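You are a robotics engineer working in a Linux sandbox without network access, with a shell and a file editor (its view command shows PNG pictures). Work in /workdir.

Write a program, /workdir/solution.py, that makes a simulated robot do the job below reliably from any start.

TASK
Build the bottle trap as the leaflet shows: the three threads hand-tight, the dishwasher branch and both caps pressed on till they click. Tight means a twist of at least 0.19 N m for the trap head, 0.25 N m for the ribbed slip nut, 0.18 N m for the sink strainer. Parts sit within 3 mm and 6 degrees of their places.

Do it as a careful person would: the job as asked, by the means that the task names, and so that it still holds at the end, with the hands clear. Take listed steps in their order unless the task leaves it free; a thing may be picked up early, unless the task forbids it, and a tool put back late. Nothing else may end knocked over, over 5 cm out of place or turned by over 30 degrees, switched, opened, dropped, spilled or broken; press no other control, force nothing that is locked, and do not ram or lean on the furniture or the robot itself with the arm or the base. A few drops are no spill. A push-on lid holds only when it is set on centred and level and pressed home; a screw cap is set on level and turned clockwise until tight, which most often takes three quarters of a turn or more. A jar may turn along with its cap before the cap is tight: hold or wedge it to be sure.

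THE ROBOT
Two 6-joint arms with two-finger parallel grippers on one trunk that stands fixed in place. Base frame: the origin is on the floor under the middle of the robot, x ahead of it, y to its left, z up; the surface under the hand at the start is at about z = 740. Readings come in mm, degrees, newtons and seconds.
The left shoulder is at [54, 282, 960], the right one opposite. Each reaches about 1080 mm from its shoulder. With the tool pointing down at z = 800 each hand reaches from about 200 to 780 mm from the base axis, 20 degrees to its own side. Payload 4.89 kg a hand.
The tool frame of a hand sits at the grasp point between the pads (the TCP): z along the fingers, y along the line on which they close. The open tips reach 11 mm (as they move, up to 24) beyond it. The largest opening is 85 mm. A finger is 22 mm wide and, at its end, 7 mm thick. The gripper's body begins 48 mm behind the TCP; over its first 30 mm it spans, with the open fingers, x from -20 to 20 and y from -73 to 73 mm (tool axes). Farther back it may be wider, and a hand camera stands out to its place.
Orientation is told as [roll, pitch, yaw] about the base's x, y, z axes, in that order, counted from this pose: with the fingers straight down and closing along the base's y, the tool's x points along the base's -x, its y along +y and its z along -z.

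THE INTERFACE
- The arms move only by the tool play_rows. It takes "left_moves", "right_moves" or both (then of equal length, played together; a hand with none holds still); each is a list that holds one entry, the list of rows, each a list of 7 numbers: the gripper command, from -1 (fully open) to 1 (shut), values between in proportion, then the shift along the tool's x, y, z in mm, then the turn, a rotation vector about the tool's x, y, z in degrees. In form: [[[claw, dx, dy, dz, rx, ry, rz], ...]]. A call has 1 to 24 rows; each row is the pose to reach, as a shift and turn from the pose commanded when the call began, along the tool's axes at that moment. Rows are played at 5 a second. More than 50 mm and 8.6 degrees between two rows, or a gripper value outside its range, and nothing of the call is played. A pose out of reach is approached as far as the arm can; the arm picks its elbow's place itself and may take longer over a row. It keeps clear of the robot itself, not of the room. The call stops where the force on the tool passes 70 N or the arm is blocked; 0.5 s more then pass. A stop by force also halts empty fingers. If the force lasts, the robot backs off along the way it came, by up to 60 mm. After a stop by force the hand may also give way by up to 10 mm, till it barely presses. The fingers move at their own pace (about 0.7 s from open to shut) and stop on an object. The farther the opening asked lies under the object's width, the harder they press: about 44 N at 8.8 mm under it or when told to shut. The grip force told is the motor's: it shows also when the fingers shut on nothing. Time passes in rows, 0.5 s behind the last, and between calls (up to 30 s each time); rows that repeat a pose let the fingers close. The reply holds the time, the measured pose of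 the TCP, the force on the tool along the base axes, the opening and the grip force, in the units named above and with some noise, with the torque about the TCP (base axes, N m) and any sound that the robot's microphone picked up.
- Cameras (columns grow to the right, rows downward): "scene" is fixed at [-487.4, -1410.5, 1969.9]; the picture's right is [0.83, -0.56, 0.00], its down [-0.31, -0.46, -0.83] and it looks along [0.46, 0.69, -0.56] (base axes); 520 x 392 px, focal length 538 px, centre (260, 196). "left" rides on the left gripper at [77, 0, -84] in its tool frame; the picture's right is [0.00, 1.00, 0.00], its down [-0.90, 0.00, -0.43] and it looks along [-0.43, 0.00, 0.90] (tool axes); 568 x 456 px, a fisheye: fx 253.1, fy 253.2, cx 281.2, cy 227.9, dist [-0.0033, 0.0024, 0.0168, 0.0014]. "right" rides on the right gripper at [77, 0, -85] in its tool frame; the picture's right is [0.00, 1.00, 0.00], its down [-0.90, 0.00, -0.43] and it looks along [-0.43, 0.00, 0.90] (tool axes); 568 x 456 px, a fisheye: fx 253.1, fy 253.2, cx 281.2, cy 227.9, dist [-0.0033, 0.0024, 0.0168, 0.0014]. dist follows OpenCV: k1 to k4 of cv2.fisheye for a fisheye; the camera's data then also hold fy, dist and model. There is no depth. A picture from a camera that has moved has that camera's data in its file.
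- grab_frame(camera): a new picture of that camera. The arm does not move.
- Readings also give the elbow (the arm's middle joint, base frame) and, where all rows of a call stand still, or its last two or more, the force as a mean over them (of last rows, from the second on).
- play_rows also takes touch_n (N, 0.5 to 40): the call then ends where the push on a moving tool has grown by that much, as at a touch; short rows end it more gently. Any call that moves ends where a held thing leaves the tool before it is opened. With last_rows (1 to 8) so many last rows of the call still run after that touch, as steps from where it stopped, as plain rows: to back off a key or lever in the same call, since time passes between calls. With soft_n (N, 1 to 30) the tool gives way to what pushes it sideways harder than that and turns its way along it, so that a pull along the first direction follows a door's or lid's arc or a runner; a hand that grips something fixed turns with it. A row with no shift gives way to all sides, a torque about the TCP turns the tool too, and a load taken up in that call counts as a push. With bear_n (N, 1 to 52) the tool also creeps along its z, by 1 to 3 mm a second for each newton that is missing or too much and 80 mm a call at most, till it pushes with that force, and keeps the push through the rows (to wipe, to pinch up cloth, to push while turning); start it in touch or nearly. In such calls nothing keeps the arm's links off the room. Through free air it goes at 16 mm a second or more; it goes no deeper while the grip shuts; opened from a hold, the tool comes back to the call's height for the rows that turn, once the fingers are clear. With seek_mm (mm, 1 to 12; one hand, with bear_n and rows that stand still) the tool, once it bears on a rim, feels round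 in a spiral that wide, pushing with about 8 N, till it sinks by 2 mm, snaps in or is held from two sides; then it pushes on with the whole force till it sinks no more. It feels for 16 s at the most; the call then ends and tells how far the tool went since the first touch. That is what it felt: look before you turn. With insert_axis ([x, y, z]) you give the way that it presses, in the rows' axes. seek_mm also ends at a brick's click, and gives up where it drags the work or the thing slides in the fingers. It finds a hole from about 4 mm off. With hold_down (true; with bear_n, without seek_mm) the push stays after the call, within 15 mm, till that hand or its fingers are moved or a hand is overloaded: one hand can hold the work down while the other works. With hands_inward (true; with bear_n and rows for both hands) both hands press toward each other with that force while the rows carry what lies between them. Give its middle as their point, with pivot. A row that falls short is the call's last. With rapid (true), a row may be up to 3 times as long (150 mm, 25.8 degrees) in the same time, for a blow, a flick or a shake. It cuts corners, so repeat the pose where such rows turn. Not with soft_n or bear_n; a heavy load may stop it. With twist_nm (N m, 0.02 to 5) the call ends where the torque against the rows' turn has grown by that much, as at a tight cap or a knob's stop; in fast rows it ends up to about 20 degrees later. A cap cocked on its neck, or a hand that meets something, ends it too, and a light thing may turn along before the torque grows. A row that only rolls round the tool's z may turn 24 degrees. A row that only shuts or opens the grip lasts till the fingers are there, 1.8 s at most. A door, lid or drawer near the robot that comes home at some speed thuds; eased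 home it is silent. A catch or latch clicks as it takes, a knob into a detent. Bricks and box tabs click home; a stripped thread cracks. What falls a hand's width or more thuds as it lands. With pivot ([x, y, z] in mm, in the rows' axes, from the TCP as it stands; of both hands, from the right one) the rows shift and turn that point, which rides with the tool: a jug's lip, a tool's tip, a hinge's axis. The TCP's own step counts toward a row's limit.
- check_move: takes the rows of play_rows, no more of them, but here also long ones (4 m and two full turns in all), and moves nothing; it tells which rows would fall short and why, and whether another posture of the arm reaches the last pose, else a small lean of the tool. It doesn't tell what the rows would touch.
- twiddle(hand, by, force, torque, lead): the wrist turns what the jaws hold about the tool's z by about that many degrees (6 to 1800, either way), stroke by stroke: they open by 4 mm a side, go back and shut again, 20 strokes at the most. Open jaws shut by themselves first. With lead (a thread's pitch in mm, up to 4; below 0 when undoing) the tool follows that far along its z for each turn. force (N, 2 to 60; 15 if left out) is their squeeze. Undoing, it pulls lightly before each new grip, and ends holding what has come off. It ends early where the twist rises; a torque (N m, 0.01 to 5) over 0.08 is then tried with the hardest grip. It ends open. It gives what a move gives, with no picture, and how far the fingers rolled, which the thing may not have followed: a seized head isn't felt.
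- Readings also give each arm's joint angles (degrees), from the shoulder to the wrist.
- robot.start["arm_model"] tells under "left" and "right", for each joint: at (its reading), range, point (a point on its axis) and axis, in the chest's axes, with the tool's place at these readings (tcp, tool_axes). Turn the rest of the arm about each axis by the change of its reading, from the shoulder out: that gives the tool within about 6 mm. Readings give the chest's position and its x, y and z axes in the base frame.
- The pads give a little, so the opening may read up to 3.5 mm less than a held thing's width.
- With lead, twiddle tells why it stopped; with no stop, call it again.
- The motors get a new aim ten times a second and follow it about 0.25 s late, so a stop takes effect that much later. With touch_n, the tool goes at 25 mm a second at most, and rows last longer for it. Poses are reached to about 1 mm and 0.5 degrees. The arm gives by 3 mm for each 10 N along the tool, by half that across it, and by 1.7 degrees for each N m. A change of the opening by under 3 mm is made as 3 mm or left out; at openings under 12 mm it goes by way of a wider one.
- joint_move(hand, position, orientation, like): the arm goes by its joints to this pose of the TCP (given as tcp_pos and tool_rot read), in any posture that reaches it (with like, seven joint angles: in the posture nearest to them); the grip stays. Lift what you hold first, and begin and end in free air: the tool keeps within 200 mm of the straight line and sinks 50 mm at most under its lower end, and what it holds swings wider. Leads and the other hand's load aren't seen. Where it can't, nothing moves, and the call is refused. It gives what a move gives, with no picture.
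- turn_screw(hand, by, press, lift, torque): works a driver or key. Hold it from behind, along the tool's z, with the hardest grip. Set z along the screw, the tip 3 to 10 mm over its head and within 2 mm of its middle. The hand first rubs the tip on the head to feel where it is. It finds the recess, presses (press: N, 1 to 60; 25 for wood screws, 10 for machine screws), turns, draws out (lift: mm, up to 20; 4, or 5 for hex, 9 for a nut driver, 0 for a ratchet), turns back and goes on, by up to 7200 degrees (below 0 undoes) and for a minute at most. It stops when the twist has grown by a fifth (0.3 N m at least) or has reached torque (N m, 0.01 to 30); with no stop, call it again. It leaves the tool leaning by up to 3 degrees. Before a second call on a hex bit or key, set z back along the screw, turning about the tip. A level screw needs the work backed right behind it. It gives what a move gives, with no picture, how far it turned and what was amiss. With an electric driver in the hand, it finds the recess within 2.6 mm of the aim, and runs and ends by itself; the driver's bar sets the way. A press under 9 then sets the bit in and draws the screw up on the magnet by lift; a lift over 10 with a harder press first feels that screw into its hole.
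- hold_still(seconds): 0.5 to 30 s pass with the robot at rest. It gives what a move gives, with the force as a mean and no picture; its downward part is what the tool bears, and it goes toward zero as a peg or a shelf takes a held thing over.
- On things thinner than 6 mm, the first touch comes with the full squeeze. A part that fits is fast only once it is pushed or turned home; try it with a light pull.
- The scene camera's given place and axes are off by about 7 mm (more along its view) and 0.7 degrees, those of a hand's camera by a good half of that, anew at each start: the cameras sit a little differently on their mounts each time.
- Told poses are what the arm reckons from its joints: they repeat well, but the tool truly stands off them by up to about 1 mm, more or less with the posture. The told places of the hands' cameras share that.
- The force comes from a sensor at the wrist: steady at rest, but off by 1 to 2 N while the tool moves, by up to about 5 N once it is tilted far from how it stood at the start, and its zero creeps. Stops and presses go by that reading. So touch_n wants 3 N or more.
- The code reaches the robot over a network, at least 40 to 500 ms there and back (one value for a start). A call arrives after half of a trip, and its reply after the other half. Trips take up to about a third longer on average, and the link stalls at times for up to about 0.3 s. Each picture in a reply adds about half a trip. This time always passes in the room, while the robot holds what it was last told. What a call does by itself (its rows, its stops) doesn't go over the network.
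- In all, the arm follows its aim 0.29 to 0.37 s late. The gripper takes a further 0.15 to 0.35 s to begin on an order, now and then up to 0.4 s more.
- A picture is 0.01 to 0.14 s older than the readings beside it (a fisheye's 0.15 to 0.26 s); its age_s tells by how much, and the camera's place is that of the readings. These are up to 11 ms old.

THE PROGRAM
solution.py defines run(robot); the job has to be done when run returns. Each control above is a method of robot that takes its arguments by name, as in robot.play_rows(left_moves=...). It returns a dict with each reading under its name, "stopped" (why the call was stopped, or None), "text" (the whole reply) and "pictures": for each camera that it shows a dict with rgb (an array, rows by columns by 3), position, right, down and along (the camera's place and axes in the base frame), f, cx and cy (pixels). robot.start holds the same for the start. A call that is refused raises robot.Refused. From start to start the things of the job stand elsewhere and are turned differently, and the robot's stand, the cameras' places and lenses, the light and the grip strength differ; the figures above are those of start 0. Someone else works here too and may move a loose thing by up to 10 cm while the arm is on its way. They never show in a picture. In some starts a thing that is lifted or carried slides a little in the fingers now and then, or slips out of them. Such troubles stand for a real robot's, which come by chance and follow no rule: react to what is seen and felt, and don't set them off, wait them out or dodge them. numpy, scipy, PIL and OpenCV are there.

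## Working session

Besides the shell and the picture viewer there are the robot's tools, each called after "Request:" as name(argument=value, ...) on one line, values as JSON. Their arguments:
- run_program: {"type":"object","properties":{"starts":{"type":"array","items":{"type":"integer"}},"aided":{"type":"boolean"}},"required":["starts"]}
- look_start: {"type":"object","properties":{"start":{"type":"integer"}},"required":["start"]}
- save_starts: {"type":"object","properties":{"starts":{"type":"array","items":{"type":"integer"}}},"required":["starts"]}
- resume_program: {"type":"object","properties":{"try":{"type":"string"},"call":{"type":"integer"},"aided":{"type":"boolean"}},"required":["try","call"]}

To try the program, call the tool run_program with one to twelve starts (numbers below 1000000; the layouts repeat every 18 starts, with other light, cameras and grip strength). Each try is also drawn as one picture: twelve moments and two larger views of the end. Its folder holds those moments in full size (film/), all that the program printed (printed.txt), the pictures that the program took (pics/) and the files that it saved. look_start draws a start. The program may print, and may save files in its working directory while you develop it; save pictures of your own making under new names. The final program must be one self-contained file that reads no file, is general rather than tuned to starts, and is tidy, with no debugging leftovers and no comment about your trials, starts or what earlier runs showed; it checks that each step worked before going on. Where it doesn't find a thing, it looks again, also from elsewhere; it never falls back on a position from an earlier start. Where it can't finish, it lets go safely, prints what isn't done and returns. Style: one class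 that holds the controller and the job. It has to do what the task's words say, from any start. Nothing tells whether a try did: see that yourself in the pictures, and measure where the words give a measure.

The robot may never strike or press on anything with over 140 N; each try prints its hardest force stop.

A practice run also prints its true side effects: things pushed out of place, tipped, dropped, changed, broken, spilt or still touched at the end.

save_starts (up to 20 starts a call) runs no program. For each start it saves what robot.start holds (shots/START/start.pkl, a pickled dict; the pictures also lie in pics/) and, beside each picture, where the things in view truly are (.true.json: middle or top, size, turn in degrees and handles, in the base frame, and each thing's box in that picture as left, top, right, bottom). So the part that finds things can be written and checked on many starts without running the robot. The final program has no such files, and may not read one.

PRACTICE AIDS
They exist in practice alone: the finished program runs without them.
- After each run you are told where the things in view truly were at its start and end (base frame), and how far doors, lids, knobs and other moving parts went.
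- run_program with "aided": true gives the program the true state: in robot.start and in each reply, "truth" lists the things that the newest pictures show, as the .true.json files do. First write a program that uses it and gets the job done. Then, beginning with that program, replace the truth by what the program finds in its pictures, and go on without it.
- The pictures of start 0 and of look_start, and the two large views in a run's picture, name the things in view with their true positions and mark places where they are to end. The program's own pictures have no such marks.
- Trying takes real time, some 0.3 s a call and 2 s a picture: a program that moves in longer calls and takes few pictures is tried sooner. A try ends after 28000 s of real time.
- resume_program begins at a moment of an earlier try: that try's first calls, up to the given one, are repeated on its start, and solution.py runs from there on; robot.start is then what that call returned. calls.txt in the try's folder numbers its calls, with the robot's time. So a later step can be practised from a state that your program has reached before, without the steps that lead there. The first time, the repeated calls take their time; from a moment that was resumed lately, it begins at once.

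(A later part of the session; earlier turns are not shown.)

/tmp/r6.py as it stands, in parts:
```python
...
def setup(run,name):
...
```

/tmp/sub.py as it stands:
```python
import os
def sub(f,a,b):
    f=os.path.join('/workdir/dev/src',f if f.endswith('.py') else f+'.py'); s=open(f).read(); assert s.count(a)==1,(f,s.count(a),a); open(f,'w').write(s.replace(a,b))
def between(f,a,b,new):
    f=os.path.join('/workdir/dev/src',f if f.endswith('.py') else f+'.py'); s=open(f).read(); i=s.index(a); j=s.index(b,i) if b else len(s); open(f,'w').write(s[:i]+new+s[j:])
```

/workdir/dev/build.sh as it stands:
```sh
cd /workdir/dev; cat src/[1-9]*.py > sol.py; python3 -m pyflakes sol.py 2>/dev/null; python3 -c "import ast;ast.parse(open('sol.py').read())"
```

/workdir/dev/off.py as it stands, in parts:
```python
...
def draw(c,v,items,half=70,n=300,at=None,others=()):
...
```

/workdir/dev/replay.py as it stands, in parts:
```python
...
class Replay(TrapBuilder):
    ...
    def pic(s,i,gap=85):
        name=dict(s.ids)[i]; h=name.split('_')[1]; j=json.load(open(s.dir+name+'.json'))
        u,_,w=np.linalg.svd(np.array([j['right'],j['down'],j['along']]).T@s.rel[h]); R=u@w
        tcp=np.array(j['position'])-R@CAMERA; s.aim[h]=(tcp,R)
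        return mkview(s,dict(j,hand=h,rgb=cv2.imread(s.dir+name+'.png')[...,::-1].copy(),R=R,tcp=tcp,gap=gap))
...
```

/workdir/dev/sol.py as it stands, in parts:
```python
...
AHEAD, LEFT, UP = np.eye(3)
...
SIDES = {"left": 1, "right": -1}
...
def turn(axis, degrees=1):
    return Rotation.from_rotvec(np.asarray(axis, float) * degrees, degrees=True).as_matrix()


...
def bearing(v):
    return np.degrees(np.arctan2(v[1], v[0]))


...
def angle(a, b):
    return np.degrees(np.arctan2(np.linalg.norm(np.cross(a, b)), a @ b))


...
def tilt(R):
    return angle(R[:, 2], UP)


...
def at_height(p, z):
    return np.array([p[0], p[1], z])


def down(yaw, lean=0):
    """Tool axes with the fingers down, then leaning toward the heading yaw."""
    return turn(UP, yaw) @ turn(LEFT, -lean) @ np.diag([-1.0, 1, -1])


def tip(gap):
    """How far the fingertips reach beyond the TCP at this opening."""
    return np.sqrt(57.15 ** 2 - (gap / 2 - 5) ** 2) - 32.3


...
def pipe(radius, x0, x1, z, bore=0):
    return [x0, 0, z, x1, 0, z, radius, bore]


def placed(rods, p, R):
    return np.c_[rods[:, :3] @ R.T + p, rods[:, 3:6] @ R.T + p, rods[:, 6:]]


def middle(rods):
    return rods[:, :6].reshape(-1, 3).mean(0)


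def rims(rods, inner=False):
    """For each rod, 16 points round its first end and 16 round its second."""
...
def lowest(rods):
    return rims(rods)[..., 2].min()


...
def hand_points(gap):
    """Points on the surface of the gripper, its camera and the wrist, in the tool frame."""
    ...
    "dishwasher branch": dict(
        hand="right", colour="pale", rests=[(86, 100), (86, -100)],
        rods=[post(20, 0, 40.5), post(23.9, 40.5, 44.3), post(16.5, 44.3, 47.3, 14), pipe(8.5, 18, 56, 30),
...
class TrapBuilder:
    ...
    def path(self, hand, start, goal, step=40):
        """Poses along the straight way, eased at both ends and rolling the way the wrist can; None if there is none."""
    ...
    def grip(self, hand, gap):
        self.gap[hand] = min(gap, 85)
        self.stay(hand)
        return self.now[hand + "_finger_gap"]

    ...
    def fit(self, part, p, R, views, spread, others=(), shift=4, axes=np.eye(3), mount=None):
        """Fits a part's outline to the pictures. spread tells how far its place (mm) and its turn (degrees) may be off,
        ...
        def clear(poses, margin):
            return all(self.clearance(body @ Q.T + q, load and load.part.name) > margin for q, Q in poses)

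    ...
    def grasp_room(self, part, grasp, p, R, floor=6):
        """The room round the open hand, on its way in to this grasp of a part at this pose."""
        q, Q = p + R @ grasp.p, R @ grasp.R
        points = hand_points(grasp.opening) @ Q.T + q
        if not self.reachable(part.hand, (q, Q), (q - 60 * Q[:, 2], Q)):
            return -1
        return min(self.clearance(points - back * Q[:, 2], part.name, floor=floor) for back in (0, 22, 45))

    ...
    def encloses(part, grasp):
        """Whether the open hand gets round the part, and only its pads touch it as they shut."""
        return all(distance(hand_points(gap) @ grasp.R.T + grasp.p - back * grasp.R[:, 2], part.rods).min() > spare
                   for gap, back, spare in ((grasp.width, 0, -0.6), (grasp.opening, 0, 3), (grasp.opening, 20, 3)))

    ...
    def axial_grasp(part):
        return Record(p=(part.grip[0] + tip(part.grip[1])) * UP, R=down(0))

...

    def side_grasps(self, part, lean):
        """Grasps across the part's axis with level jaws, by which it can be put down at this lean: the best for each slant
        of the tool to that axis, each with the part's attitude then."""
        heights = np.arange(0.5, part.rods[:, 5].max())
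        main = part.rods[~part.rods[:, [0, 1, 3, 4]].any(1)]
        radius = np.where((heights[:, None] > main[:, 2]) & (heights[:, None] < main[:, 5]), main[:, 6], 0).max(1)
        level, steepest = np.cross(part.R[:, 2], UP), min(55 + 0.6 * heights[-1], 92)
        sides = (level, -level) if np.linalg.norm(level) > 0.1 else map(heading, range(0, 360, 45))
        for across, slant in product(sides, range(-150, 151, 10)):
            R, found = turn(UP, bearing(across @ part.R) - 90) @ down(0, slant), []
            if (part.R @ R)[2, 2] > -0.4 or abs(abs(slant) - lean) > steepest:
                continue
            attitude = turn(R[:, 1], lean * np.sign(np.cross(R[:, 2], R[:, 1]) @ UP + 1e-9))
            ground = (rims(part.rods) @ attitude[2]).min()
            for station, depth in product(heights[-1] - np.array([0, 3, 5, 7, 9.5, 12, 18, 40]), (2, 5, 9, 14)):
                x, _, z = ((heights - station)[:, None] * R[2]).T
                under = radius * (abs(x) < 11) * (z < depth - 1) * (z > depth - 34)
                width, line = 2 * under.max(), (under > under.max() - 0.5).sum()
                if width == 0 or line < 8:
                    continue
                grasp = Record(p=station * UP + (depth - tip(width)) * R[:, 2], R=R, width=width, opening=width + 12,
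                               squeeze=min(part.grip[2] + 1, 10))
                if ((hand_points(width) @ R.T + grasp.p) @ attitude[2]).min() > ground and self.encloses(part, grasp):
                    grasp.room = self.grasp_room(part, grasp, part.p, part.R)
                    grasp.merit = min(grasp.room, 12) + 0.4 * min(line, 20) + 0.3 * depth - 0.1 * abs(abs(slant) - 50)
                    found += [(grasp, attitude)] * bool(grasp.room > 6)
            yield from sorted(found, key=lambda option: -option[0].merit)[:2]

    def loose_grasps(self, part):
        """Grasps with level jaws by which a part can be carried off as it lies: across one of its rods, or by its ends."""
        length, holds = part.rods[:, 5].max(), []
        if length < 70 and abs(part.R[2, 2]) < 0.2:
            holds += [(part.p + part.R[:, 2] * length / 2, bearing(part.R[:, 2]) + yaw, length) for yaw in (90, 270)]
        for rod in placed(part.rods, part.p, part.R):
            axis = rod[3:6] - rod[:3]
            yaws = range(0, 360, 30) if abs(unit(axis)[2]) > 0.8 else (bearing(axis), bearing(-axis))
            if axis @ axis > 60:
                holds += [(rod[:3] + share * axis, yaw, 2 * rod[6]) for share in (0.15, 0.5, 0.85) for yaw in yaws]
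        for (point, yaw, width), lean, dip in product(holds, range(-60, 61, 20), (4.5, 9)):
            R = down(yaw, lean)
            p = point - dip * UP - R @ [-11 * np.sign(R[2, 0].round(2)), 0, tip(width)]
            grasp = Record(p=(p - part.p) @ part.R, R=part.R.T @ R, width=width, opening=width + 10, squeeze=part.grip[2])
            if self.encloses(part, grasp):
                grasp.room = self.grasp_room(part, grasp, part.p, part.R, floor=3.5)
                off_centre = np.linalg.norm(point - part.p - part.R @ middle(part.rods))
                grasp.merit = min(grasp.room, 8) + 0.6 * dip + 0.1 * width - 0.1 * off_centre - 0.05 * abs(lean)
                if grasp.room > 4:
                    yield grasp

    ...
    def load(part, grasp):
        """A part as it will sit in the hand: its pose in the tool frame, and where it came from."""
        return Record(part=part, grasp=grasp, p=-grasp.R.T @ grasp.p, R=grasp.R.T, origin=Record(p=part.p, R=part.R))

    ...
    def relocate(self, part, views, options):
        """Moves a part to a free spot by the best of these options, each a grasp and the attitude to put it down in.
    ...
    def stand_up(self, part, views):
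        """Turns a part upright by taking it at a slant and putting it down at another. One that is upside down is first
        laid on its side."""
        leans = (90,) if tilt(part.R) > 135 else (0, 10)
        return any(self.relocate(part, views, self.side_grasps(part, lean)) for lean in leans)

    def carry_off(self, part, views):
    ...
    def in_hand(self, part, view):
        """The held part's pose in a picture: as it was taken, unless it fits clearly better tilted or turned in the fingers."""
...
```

View /tmp/v1.png

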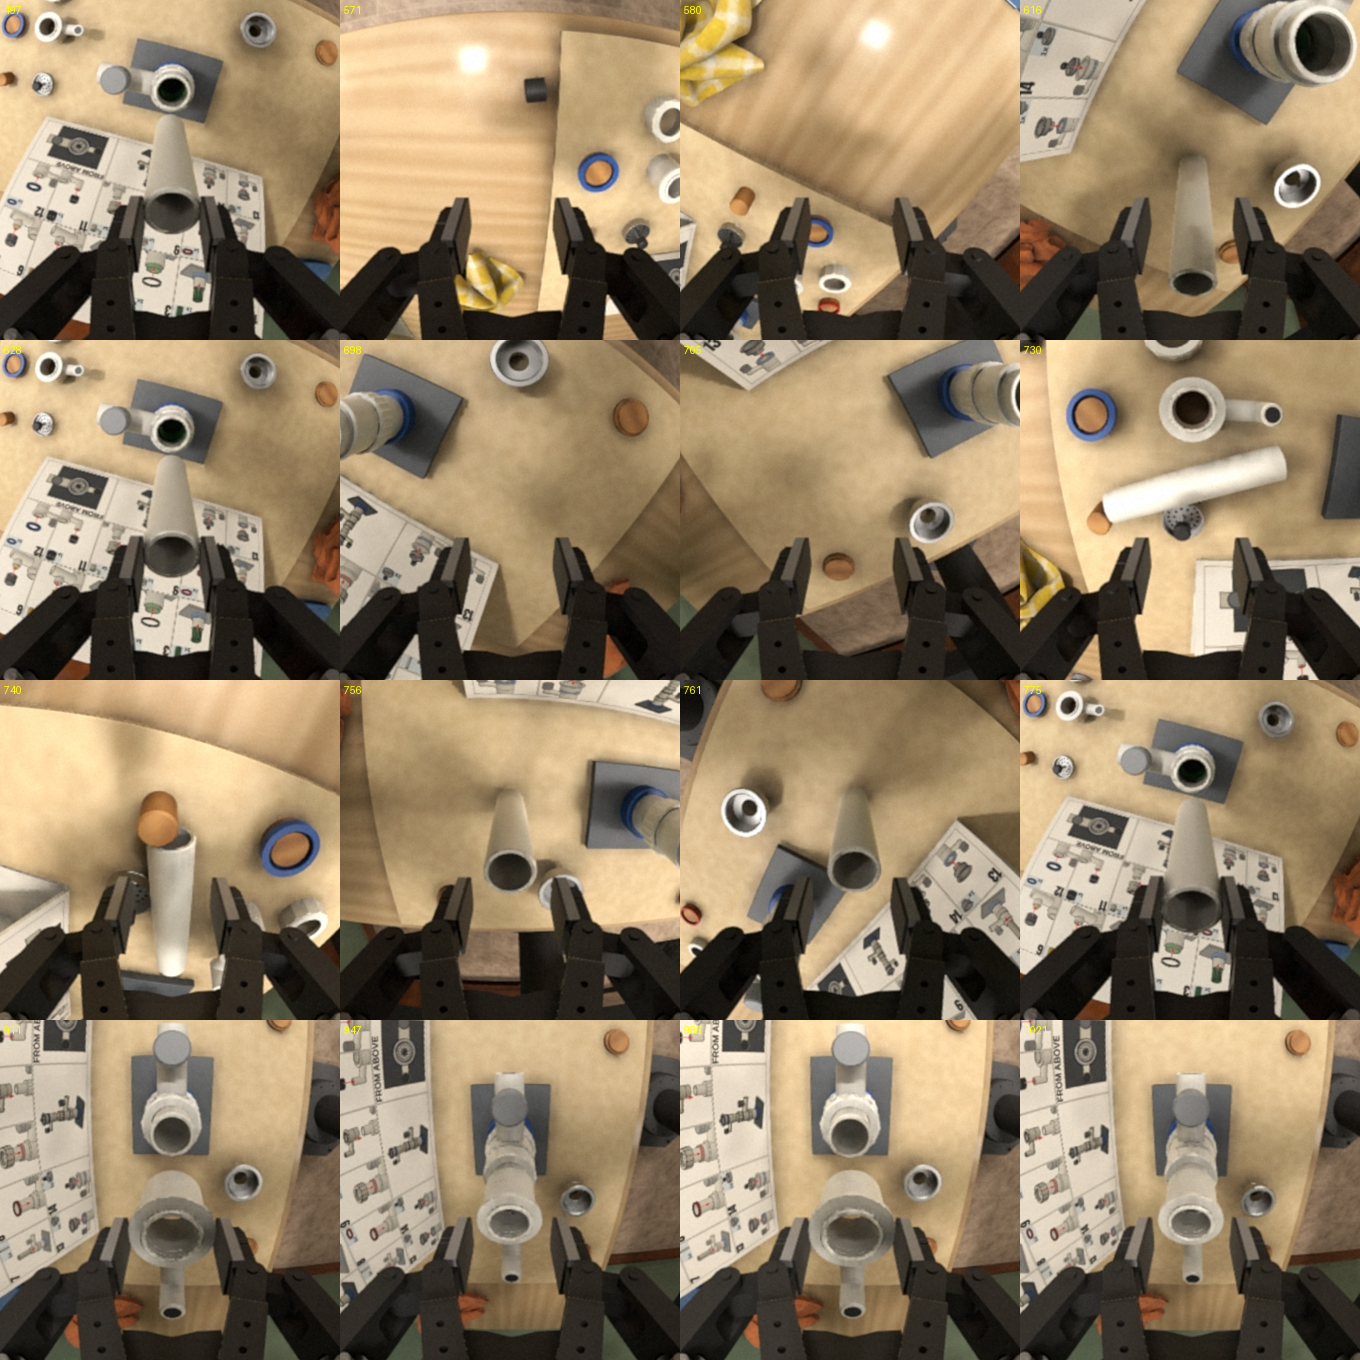

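View /tmp/v.png

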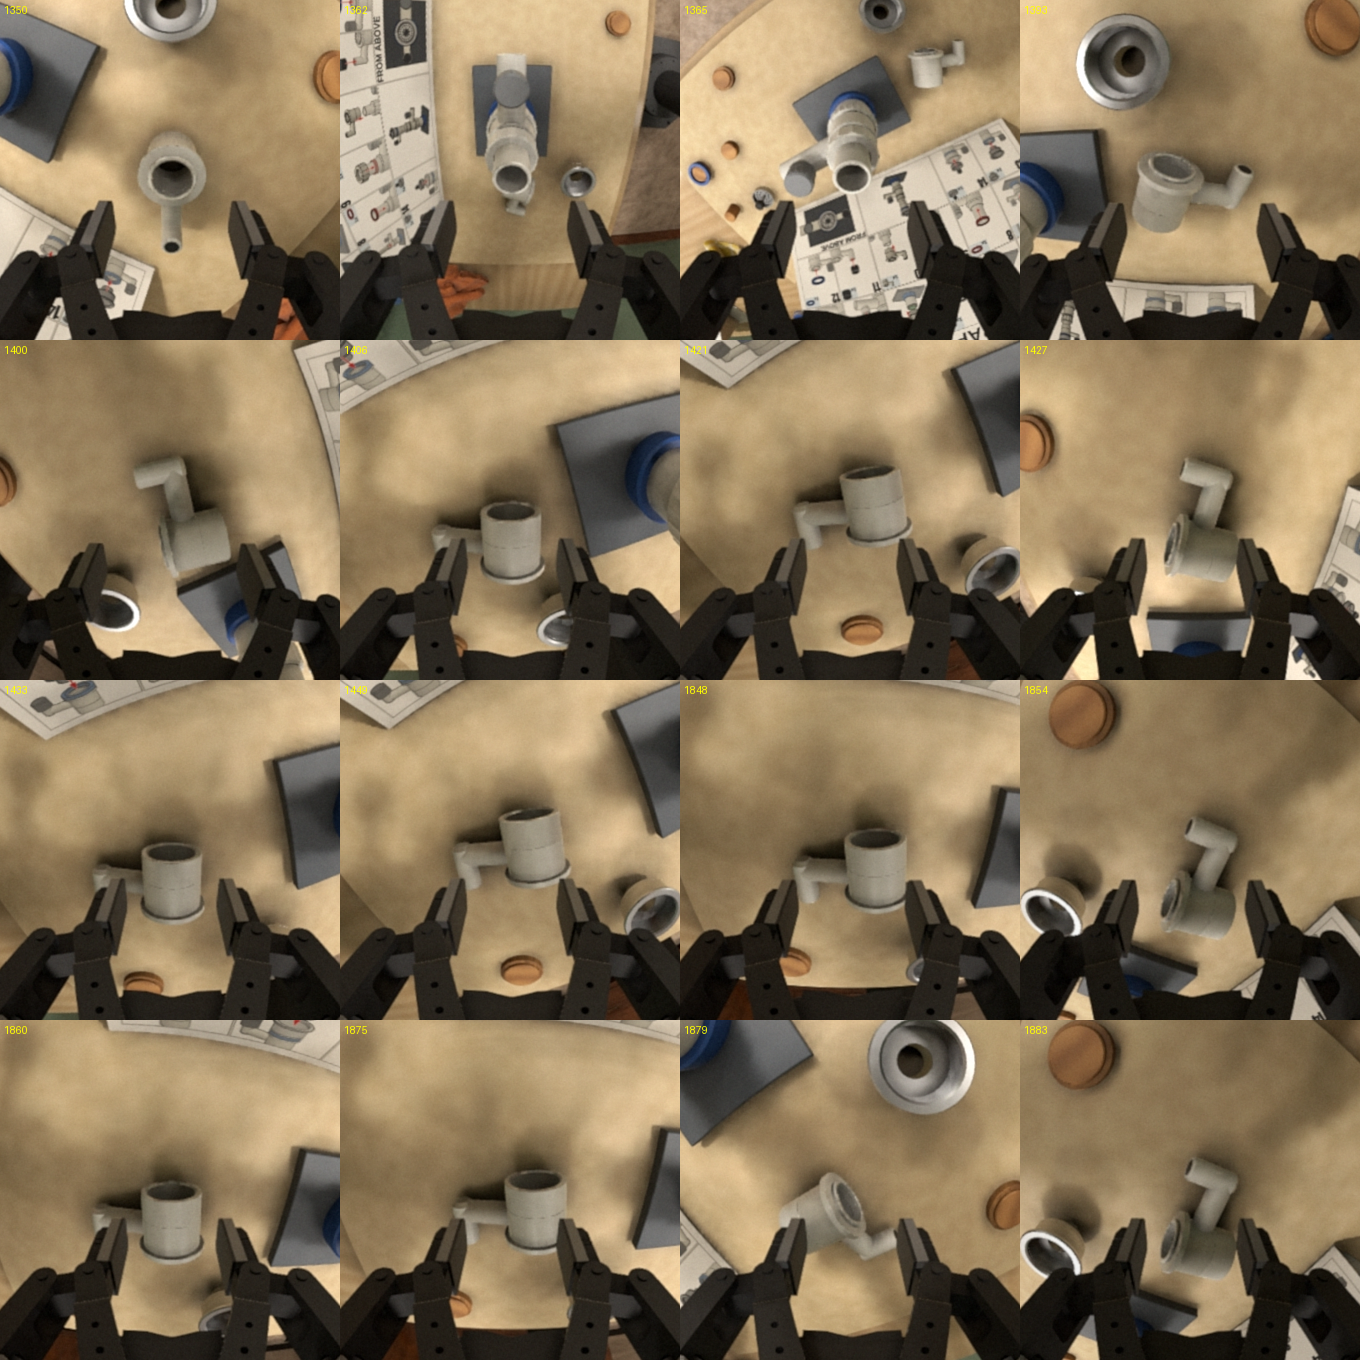

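```bash
cd /workdir; cat > /tmp/r7.py <<'E'
import sys; sys.path.insert(0,'/workdir/dev')
from replay import *
ims=[]
for run,ids in (('047_start313',(497,628,775)),('047_start317',(431,))):
  c=Replay(run); t=c.parts['dip tube']; t.hand='right'
  for i in ids:
    v=c.pic(i,30); g=c.axial_grasp(t); g.opening=44; held=c.held['right']=c.load(t,g)
    q=c.in_hand(t,v); print(run,i,'tcp',np.round(v.tcp-c.stand.p),'nominal',np.round(held.p,1),'in_hand',np.round((q.p-v.tcp)@v.R,1),round(angle(q.R[:,2],-v.R[:,2]),1),round(q.support,2))
    best=[]
    for dz in range(-4,20,2):
        k=c.fit(t,v.tcp+v.R@(held.p+dz*UP),v.R@held.R,[v],[1,1,1,1,1,2],shift=2,axes=v.R); best.append(k)
    print('   ',[round(k.support,2) for k in best]); k=max(best,key=lambda k:k.support)
    print('   best',np.round((k.p-v.tcp)@v.R,1),round(angle(k.R[:,2],-v.R[:,2]),1))
    ims.append(np.vstack([draw(c,v,[(t,w.p,w.R)],half=80,n=340,at=v.tcp+v.R@[0,0,40]) for w in (q,k)]))
cv2.imwrite('/tmp/v.png',np.hstack(ims))
E
export OMP_NUM_THREADS=1; python3 /tmp/r7.py; sed -n 465,545p runs/047_start313/calls.txt | awk '{printf "%s:%s ",$1,$2}'; ls runs/047_start315/pics | grep png | sed 's/_left.png/L/;s/_right.png/R/' | sort -n | tr '\n' ' '
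```

```text
047_start313 497 tcp [ 39.  10. 327.] nominal [  0.    0.  168.8] in_hand [  3.3  -1.3 168.8] 0.7 0.64
    [np.float64(0.63), np.float64(0.61), np.float64(0.58), np.float64(0.59), np.float64(0.61), np.float64(0.66), np.float64(0.64), np.float64(0.7), np.float64(0.71), np.float64(0.81), np.float64(0.82), np.float64(0.82)]
   best [  0.2  -1.7 185.1] 0.8
047_start313 628 tcp [ 38.  11. 328.] nominal [  0.    0.  168.8] in_hand [  1.7  -0.4 168.8] 0.8 0.63
    [np.float64(0.66), np.float64(0.62), np.float64(0.62), np.float64(0.64), np.float64(0.66), np.float64(0.69), np.float64(0.77), np.float64(0.76), np.float64(0.8), np.float64(0.82), np.float64(0.81), np.float64(0.68)]
   best [ -0.2  -0.3 182.8] 0.4
047_start313 775 tcp [ 38.  10. 327.] nominal [  0.    0.  168.8] in_hand [ -1.1   0.7 168.8] 0.2 0.76
    [np.float64(0.76), np.float64(0.75), np.float64(0.72), np.float64(0.78), np.float64(0.65), np.float64(0.63), np.float64(0.59), np.float64(0.59), np.float64(0.59), np.float64(0.58), np.float64(0.59), np.float64(0.59)]
   best [ -1.    0.6 170.5] 0.2
047_start317 431 tcp [ 35.  19. 327.] nominal [  0.    0.  168.8] in_hand [ 7.000e-01 -1.000e-01  1.688e+02] 0.4 0.76
    [np.float64(0.73), np.float64(0.72), np.float64(0.77), np.float64(0.82), np.float64(0.66), np.float64(0.67), np.float64(0.65), np.float64(0.62), np.float64(0.6), np.float64(0.62), np.float64(0.61), np.float64(0.58)]
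   best [ 4.000e-01 -1.000e-01  1.711e+02] 0.6
465:941.7 466:946.5 467:948.6 468:952.6 469:953.9 470:958.7 471:960.8 472:964.8 473:966.2 474:971.1 475:973.2 476:977.2 477:978.4 478:983.2 479:985.4 480:989.4 481:990.6 482:995.4 483:997.5 484:1001.5 485:1002.7 486:1007.5 487:1009.7 488:1013.7 489:1015.0 490:1019.8 491:1021.8 492:1025.6 493:1027.0 494:1031.8 495:1033.9 496:1038.0 497:1039.2 498:1044.0 499:1046.2 500:1050.2 501:1051.6 502:1056.4 503:1058.5 504:1062.5 505:1063.7 506:1068.6 507:1070.7 508:1074.7 509:1076.6 510:1079.3 511:1081.1 512:1082.7 513:1084.3 514:1089.3 515:1091.1 516:1092.3 517:1092.5 518:1097.5 519:1099.3 520:1100.5 521:1100.7 522:1105.7 523:1110.5 524:1112.1 525:1113.4 526:1113.5 527:1119.9 528:1121.3 529:1125.7 530:1126.9 531:1127.1 532:1129.8 533:1131.0 534:1131.2 535:1133.9 536:1135.1 537:1135.3 538:1138.8 539:1142.9 540:1144.1 541:1144.2 542:1147.0 543:1148.2 544:1148.3 545:1151.1 000L 000R 000_scene.png 007R 013R 018R 021R 025R 029R 032R 037L 044L 049L 052L 056L 060L 063L 069L 073L 076L 087L 097L 101L 105L 110L 113L 142L 152L 156L 159L 164L 167L 184L 187L 191L 199L 252L 255L 258L 263L 266L 274L 284L 287L 291L 295L 298L 306L 320L 323L 330R 333R 338R 355R 361R 364R 372R 430R 435R 438R 448R 459R 463R 467R 472R 475R 483R 492R 497R 501R 504R 507R 516R 566R 570R 573R 576R 579R 587R 604R 607R 611R 614R 617R 636L 639L 642L 651L 664L 668L 673R 676R 679R 714R 718R 721R 741R 759R 762R 766R 771R 774R 783R 842R 845R 848R 859R 862R 866R 869R 872R 881R 890R 893R 
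```

View /tmp/v.png

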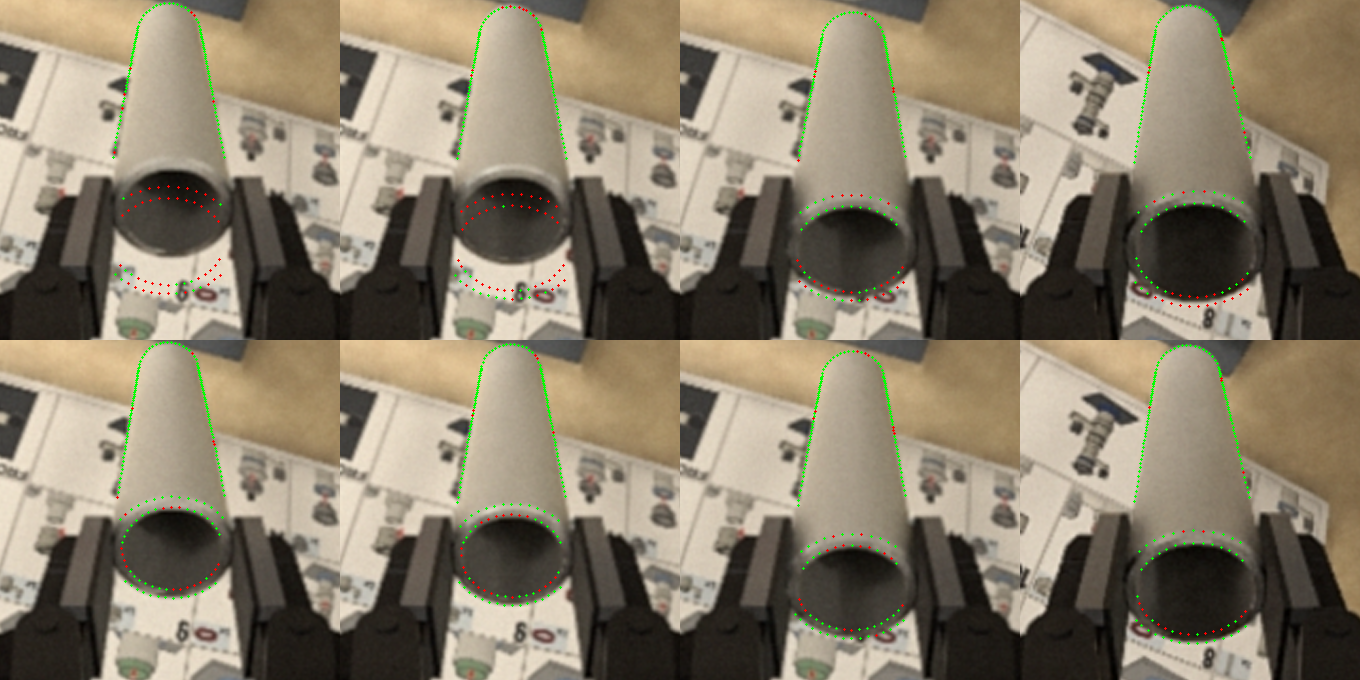

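```bash
cd /workdir; python3 - <<'E'
import sys; sys.path.insert(0,'/tmp')
from sub import *
between('7_grasp','''    def side_grasps(self, part, lean):''','''    def loose_grasps''','''    def side_grasps(self, part, lean, by_rim):
        """Grasps across the part's axis by which it can be put down at this lean: the best for each slant of the tool to
        that axis, each with the part's attitude then. They take a long stretch of it between level jaws or else, by_rim,
        its widest rim, with the jaws tipped and shifted to miss a side pipe."""
        heights = np.arange(0.5, part.rods[:, 5].max())
        main = part.rods[~part.rods[:, [0, 1, 3, 4]].any(1)]
        radius = np.where((heights[:, None] > main[:, 2]) & (heights[:, None] < main[:, 5]), main[:, 6], 0).max(1)
        level, steepest = np.cross(part.R[:, 2], UP), min(55 + 0.6 * heights[-1], 92)
        stations = [heights[radius == radius.max()].mean()] if by_rim else heights[-1] - np.array([0, 3, 5, 7, 9.5, 12, 18, 40])
        sides = (level, -level) if np.linalg.norm(level) > 0.2 else map(heading, range(0, 360, 45))
        for across, tipped, slant in product(sides, (-20, 0, 20) if by_rim else [0], range(-150, 151, 10)):
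            R, found = turn(UP, bearing(across @ part.R) - 90 + tipped) @ down(0, slant), []
            if (part.R @ R)[2, 2] > -0.4 or abs(abs(slant) - lean) > steepest:
                continue
            attitude = turn(R[:, 1], lean * np.sign(np.cross(R[:, 2], R[:, 1]) @ UP + 1e-9))
            ground = (rims(part.rods) @ attitude[2]).min()
            for station, depth, aside in product(stations, (5, 7, 10) if by_rim else (2, 5, 9, 14), (-5, 0, 5) if by_rim else [0]):
                x, _, z = ((heights - station)[:, None] * R[2]).T
                under = radius * (abs(x - aside) < 11) * (z < depth - 1) * (z > depth - 34)
                width, line = 2 * under.max(), (under > under.max() - 0.5).sum()
                if width == 0 or line < 8 and not by_rim:
                    continue
                grasp = Record(p=station * UP + R @ [aside, 0, depth - tip(width)], R=R, width=width, opening=width + 12,
                               squeeze=min(part.grip[2] + 1, 10))
                if ((hand_points(width) @ R.T + grasp.p) @ attitude[2]).min() > ground and self.encloses(part, grasp):
                    grasp.room = self.grasp_room(part, grasp, part.p, part.R)
                    grasp.merit = min(grasp.room, 12) + 0.4 * min(line, 20) + 0.3 * depth - 0.1 * abs(abs(slant) - 50)
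                    grasp.merit -= 0.1 * abs(aside) + 0.02 * abs(tipped)
                    found += [(grasp, attitude)] * bool(grasp.room > 6)
            yield from sorted(found, key=lambda option: -option[0].merit)[:2]

''')
sub('7_grasp','''        return any(self.relocate(part, views, self.side_grasps(part, lean)) for lean in leans)
''','''        return any(self.relocate(part, views, self.side_grasps(part, lean, by_rim))
                   for by_rim, lean in product((False, True), leans))
''')
sub('2_parts','rests=[(86, 100), (86, -100)]','rests=[(86, 80), (86, -80), (186, 0)]')
E
sh dev/build.sh; export OMP_NUM_THREADS=1; cat > /tmp/r8.py <<'E'
import sys; sys.path.insert(0,'/tmp')
from r6 import *
extra={'catch cup':[(180,0)],'trap head':[(176,0)],'ribbed slip nut':[(180,0)],'strainer insert':[(180,0)]}
for name in sys.argv[1:]:
    c,b=setup('047_start317',name); b.hand=b.fitter
    c.aim['right']=(np.array([430,-430,1080.]),down(0))
    for q in c.parts.values():
        if not q.done and q is not b: q.p=None
    res=[]
    c.pick=lambda part,g,views:res.append(f"s{angle(g.R[:,2],-UP):.0f} w{g.width:.0f} r{g.room:.0f} m{g.merit:.0f} roll{np.degrees(np.arcsin((part.R@g.R)[2,1])):.0f}")
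    c.put_down=lambda hand,place:res.append(f"t{tilt(place.R):.0f};")
    for lean,roll in b.rests+extra.get(name,[]):
        res.clear(); t=time.time()
        for yaw in (10,100,190,280):
            b.R=turn(UP,yaw)@turn(LEFT,lean)@turn(UP,roll); rods=placed(b.rods,0*UP,b.R)
            b.p=c.stand.p+[-90,SIDES[b.hand]*(150 if b.hand=='left' else 250),0]-at_height(middle(rods),lowest(rods))
            if b.hand=='right': b.p=b.p+[-50,0,0]
            if not c.stand_up(b,[]): res.append('NONE;')
        print(name,(lean,roll),' '.join(res),f'{(time.time()-t)/4:.1f}s',flush=True)
E
(python3 /tmp/r8.py 'dishwasher branch' 'sink strainer' 'strainer insert' 'spigot cap' > /tmp/a.txt 2>&1 &  python3 /tmp/r8.py 'catch cup' 'trap head' 'vent float' 'vent cap' 'ribbed slip nut' > /tmp/b.txt 2>&1; wait); cat /tmp/a.txt /tmp/b.txt
```

```text
dishwasher branch (86, 80) s50 w48 r12 m14 roll-20 t0; s50 w48 r12 m14 roll-20 t0; s50 w48 r12 m14 roll-20 t0; s50 w48 r12 m14 roll-20 t0; 1.1s
dishwasher branch (86, -80) s50 w48 r12 m14 roll20 t0; s50 w48 r12 m14 roll20 t0; s50 w48 r12 m14 roll20 t0; s50 w48 r12 m14 roll20 t0; 1.3s
dishwasher branch (186, 0) s120 w40 r23 m17 roll5 t90; s110 w40 r25 m18 roll1 t90; s120 w40 r15 m17 roll1 t90; s110 w40 r17 m18 roll1 t90; 2.2s
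sink strainer (77, 0) s50 w58 r23 m16 roll0 t0; s70 w48 r27 m18 roll-0 t10; s70 w48 r27 m18 roll-0 t10; s70 w48 r27 m18 roll-0 t10; 1.8s
sink strainer (180, 0) s120 w48 r12 m15 roll0 t90; s120 w48 r12 m15 roll-0 t90; s120 w48 r12 m15 roll-0 t90; s120 w48 r12 m15 roll0 t90; 3.0s
strainer insert (115, 0) s60 w16 r8 m11 roll0 t10; s70 w16 r9 m12 roll-0 t0; s80 w16 r11 m12 roll-0 t10; s50 w16 r9 m13 roll0 t0; 1.0s
strainer insert (180, 0) s120 w41 r20 m12 roll-0 t90; s120 w41 r20 m12 roll0 t90; s120 w41 r20 m12 roll0 t90; s120 w41 r20 m12 roll-0 t90; 4.0s
spigot cap (90, 0) s50 w24 r10 m15 roll0 t10; s60 w24 r9 m15 roll-0 t0; s60 w24 r9 m14 roll-0 t0; s60 w24 r9 m15 roll-0 t0; 1.1s
spigot cap (180, 0) s120 w24 r13 m10 roll0 t90; s120 w24 r13 m10 roll-0 t90; s120 w24 r13 m10 roll-0 t90; s120 w24 r13 m10 roll0 t90; 4.4s
catch cup (90, 0) s50 w42 r14 m23 roll0 t0; s50 w42 r11 m23 roll-0 t0; s50 w42 r14 m23 roll-0 t0; s50 w42 r11 m23 roll-0 t0; 1.8s
catch cup (180, 0) s120 w42 r20 m17 roll0 t90; s120 w42 r20 m17 roll-0 t90; s120 w42 r20 m17 roll-0 t90; s120 w42 r20 m17 roll0 t90; 5.5s
trap head (96, 83) s80 w41 r15 m18 roll0 t0; s40 w41 r17 m18 roll-0 t0; s80 w41 r15 m18 roll0 t0; s80 w41 r15 m18 roll0 t0; 1.0s
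trap head (96, -83) s80 w41 r15 m18 roll-0 t0; s40 w41 r16 m18 roll0 t0; s80 w41 r15 m18 roll-0 t0; s90 w41 r14 m17 roll-0 t0; 1.0s
trap head (113, 87) s80 w41 r13 m16 roll-0 t0; s70 w41 r12 m18 roll-0 t0; s70 w41 r12 m18 roll-0 t0; s70 w41 r12 m18 roll-0 t0; 0.8s
trap head (113, -87) s60 w41 r14 m16 roll0 t0; s70 w41 r12 m18 roll-0 t0; s70 w41 r12 m18 roll-0 t0; s80 w41 r9 m14 roll0 t10; 0.8s
trap head (176, 0) s120 w51 r12 m13 roll-2 t90; s120 w51 r13 m14 roll1 t90; s120 w51 r12 m13 roll-2 t90; s150 w58 r33 m11 roll1 t90; 2.7s
vent float (90, 0) s60 w15 r7 m11 roll-0 t0; s60 w15 r7 m11 roll-0 t0; s60 w15 r7 m11 roll-0 t0; s60 w15 r7 m11 roll-0 t0; 1.0s
vent cap (90, 0) s60 w31 r13 m19 roll-0 t0; s50 w31 r11 m20 roll-0 t0; s50 w31 r11 m20 roll-0 t0; s60 w31 r13 m20 roll-0 t0; 1.2s
vent cap (180, 0) s120 w31 r11 m15 roll0 t90; s120 w31 r11 m15 roll-0 t90; s120 w31 r11 m15 roll-0 t90; s120 w31 r11 m15 roll0 t90; 5.8s
ribbed slip nut (90, 0) s40 w49 r8 m13 roll0 t0; s50 w49 r14 m23 roll-0 t0; s60 w49 r15 m22 roll-0 t0; s50 w49 r14 m23 roll-0 t0; 0.9s
ribbed slip nut (180, 0) s120 w49 r12 m14 roll0 t90; s120 w49 r12 m14 roll-0 t90; s120 w49 r12 m14 roll-0 t90; s120 w49 r12 m14 roll0 t90; 7.1s
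```

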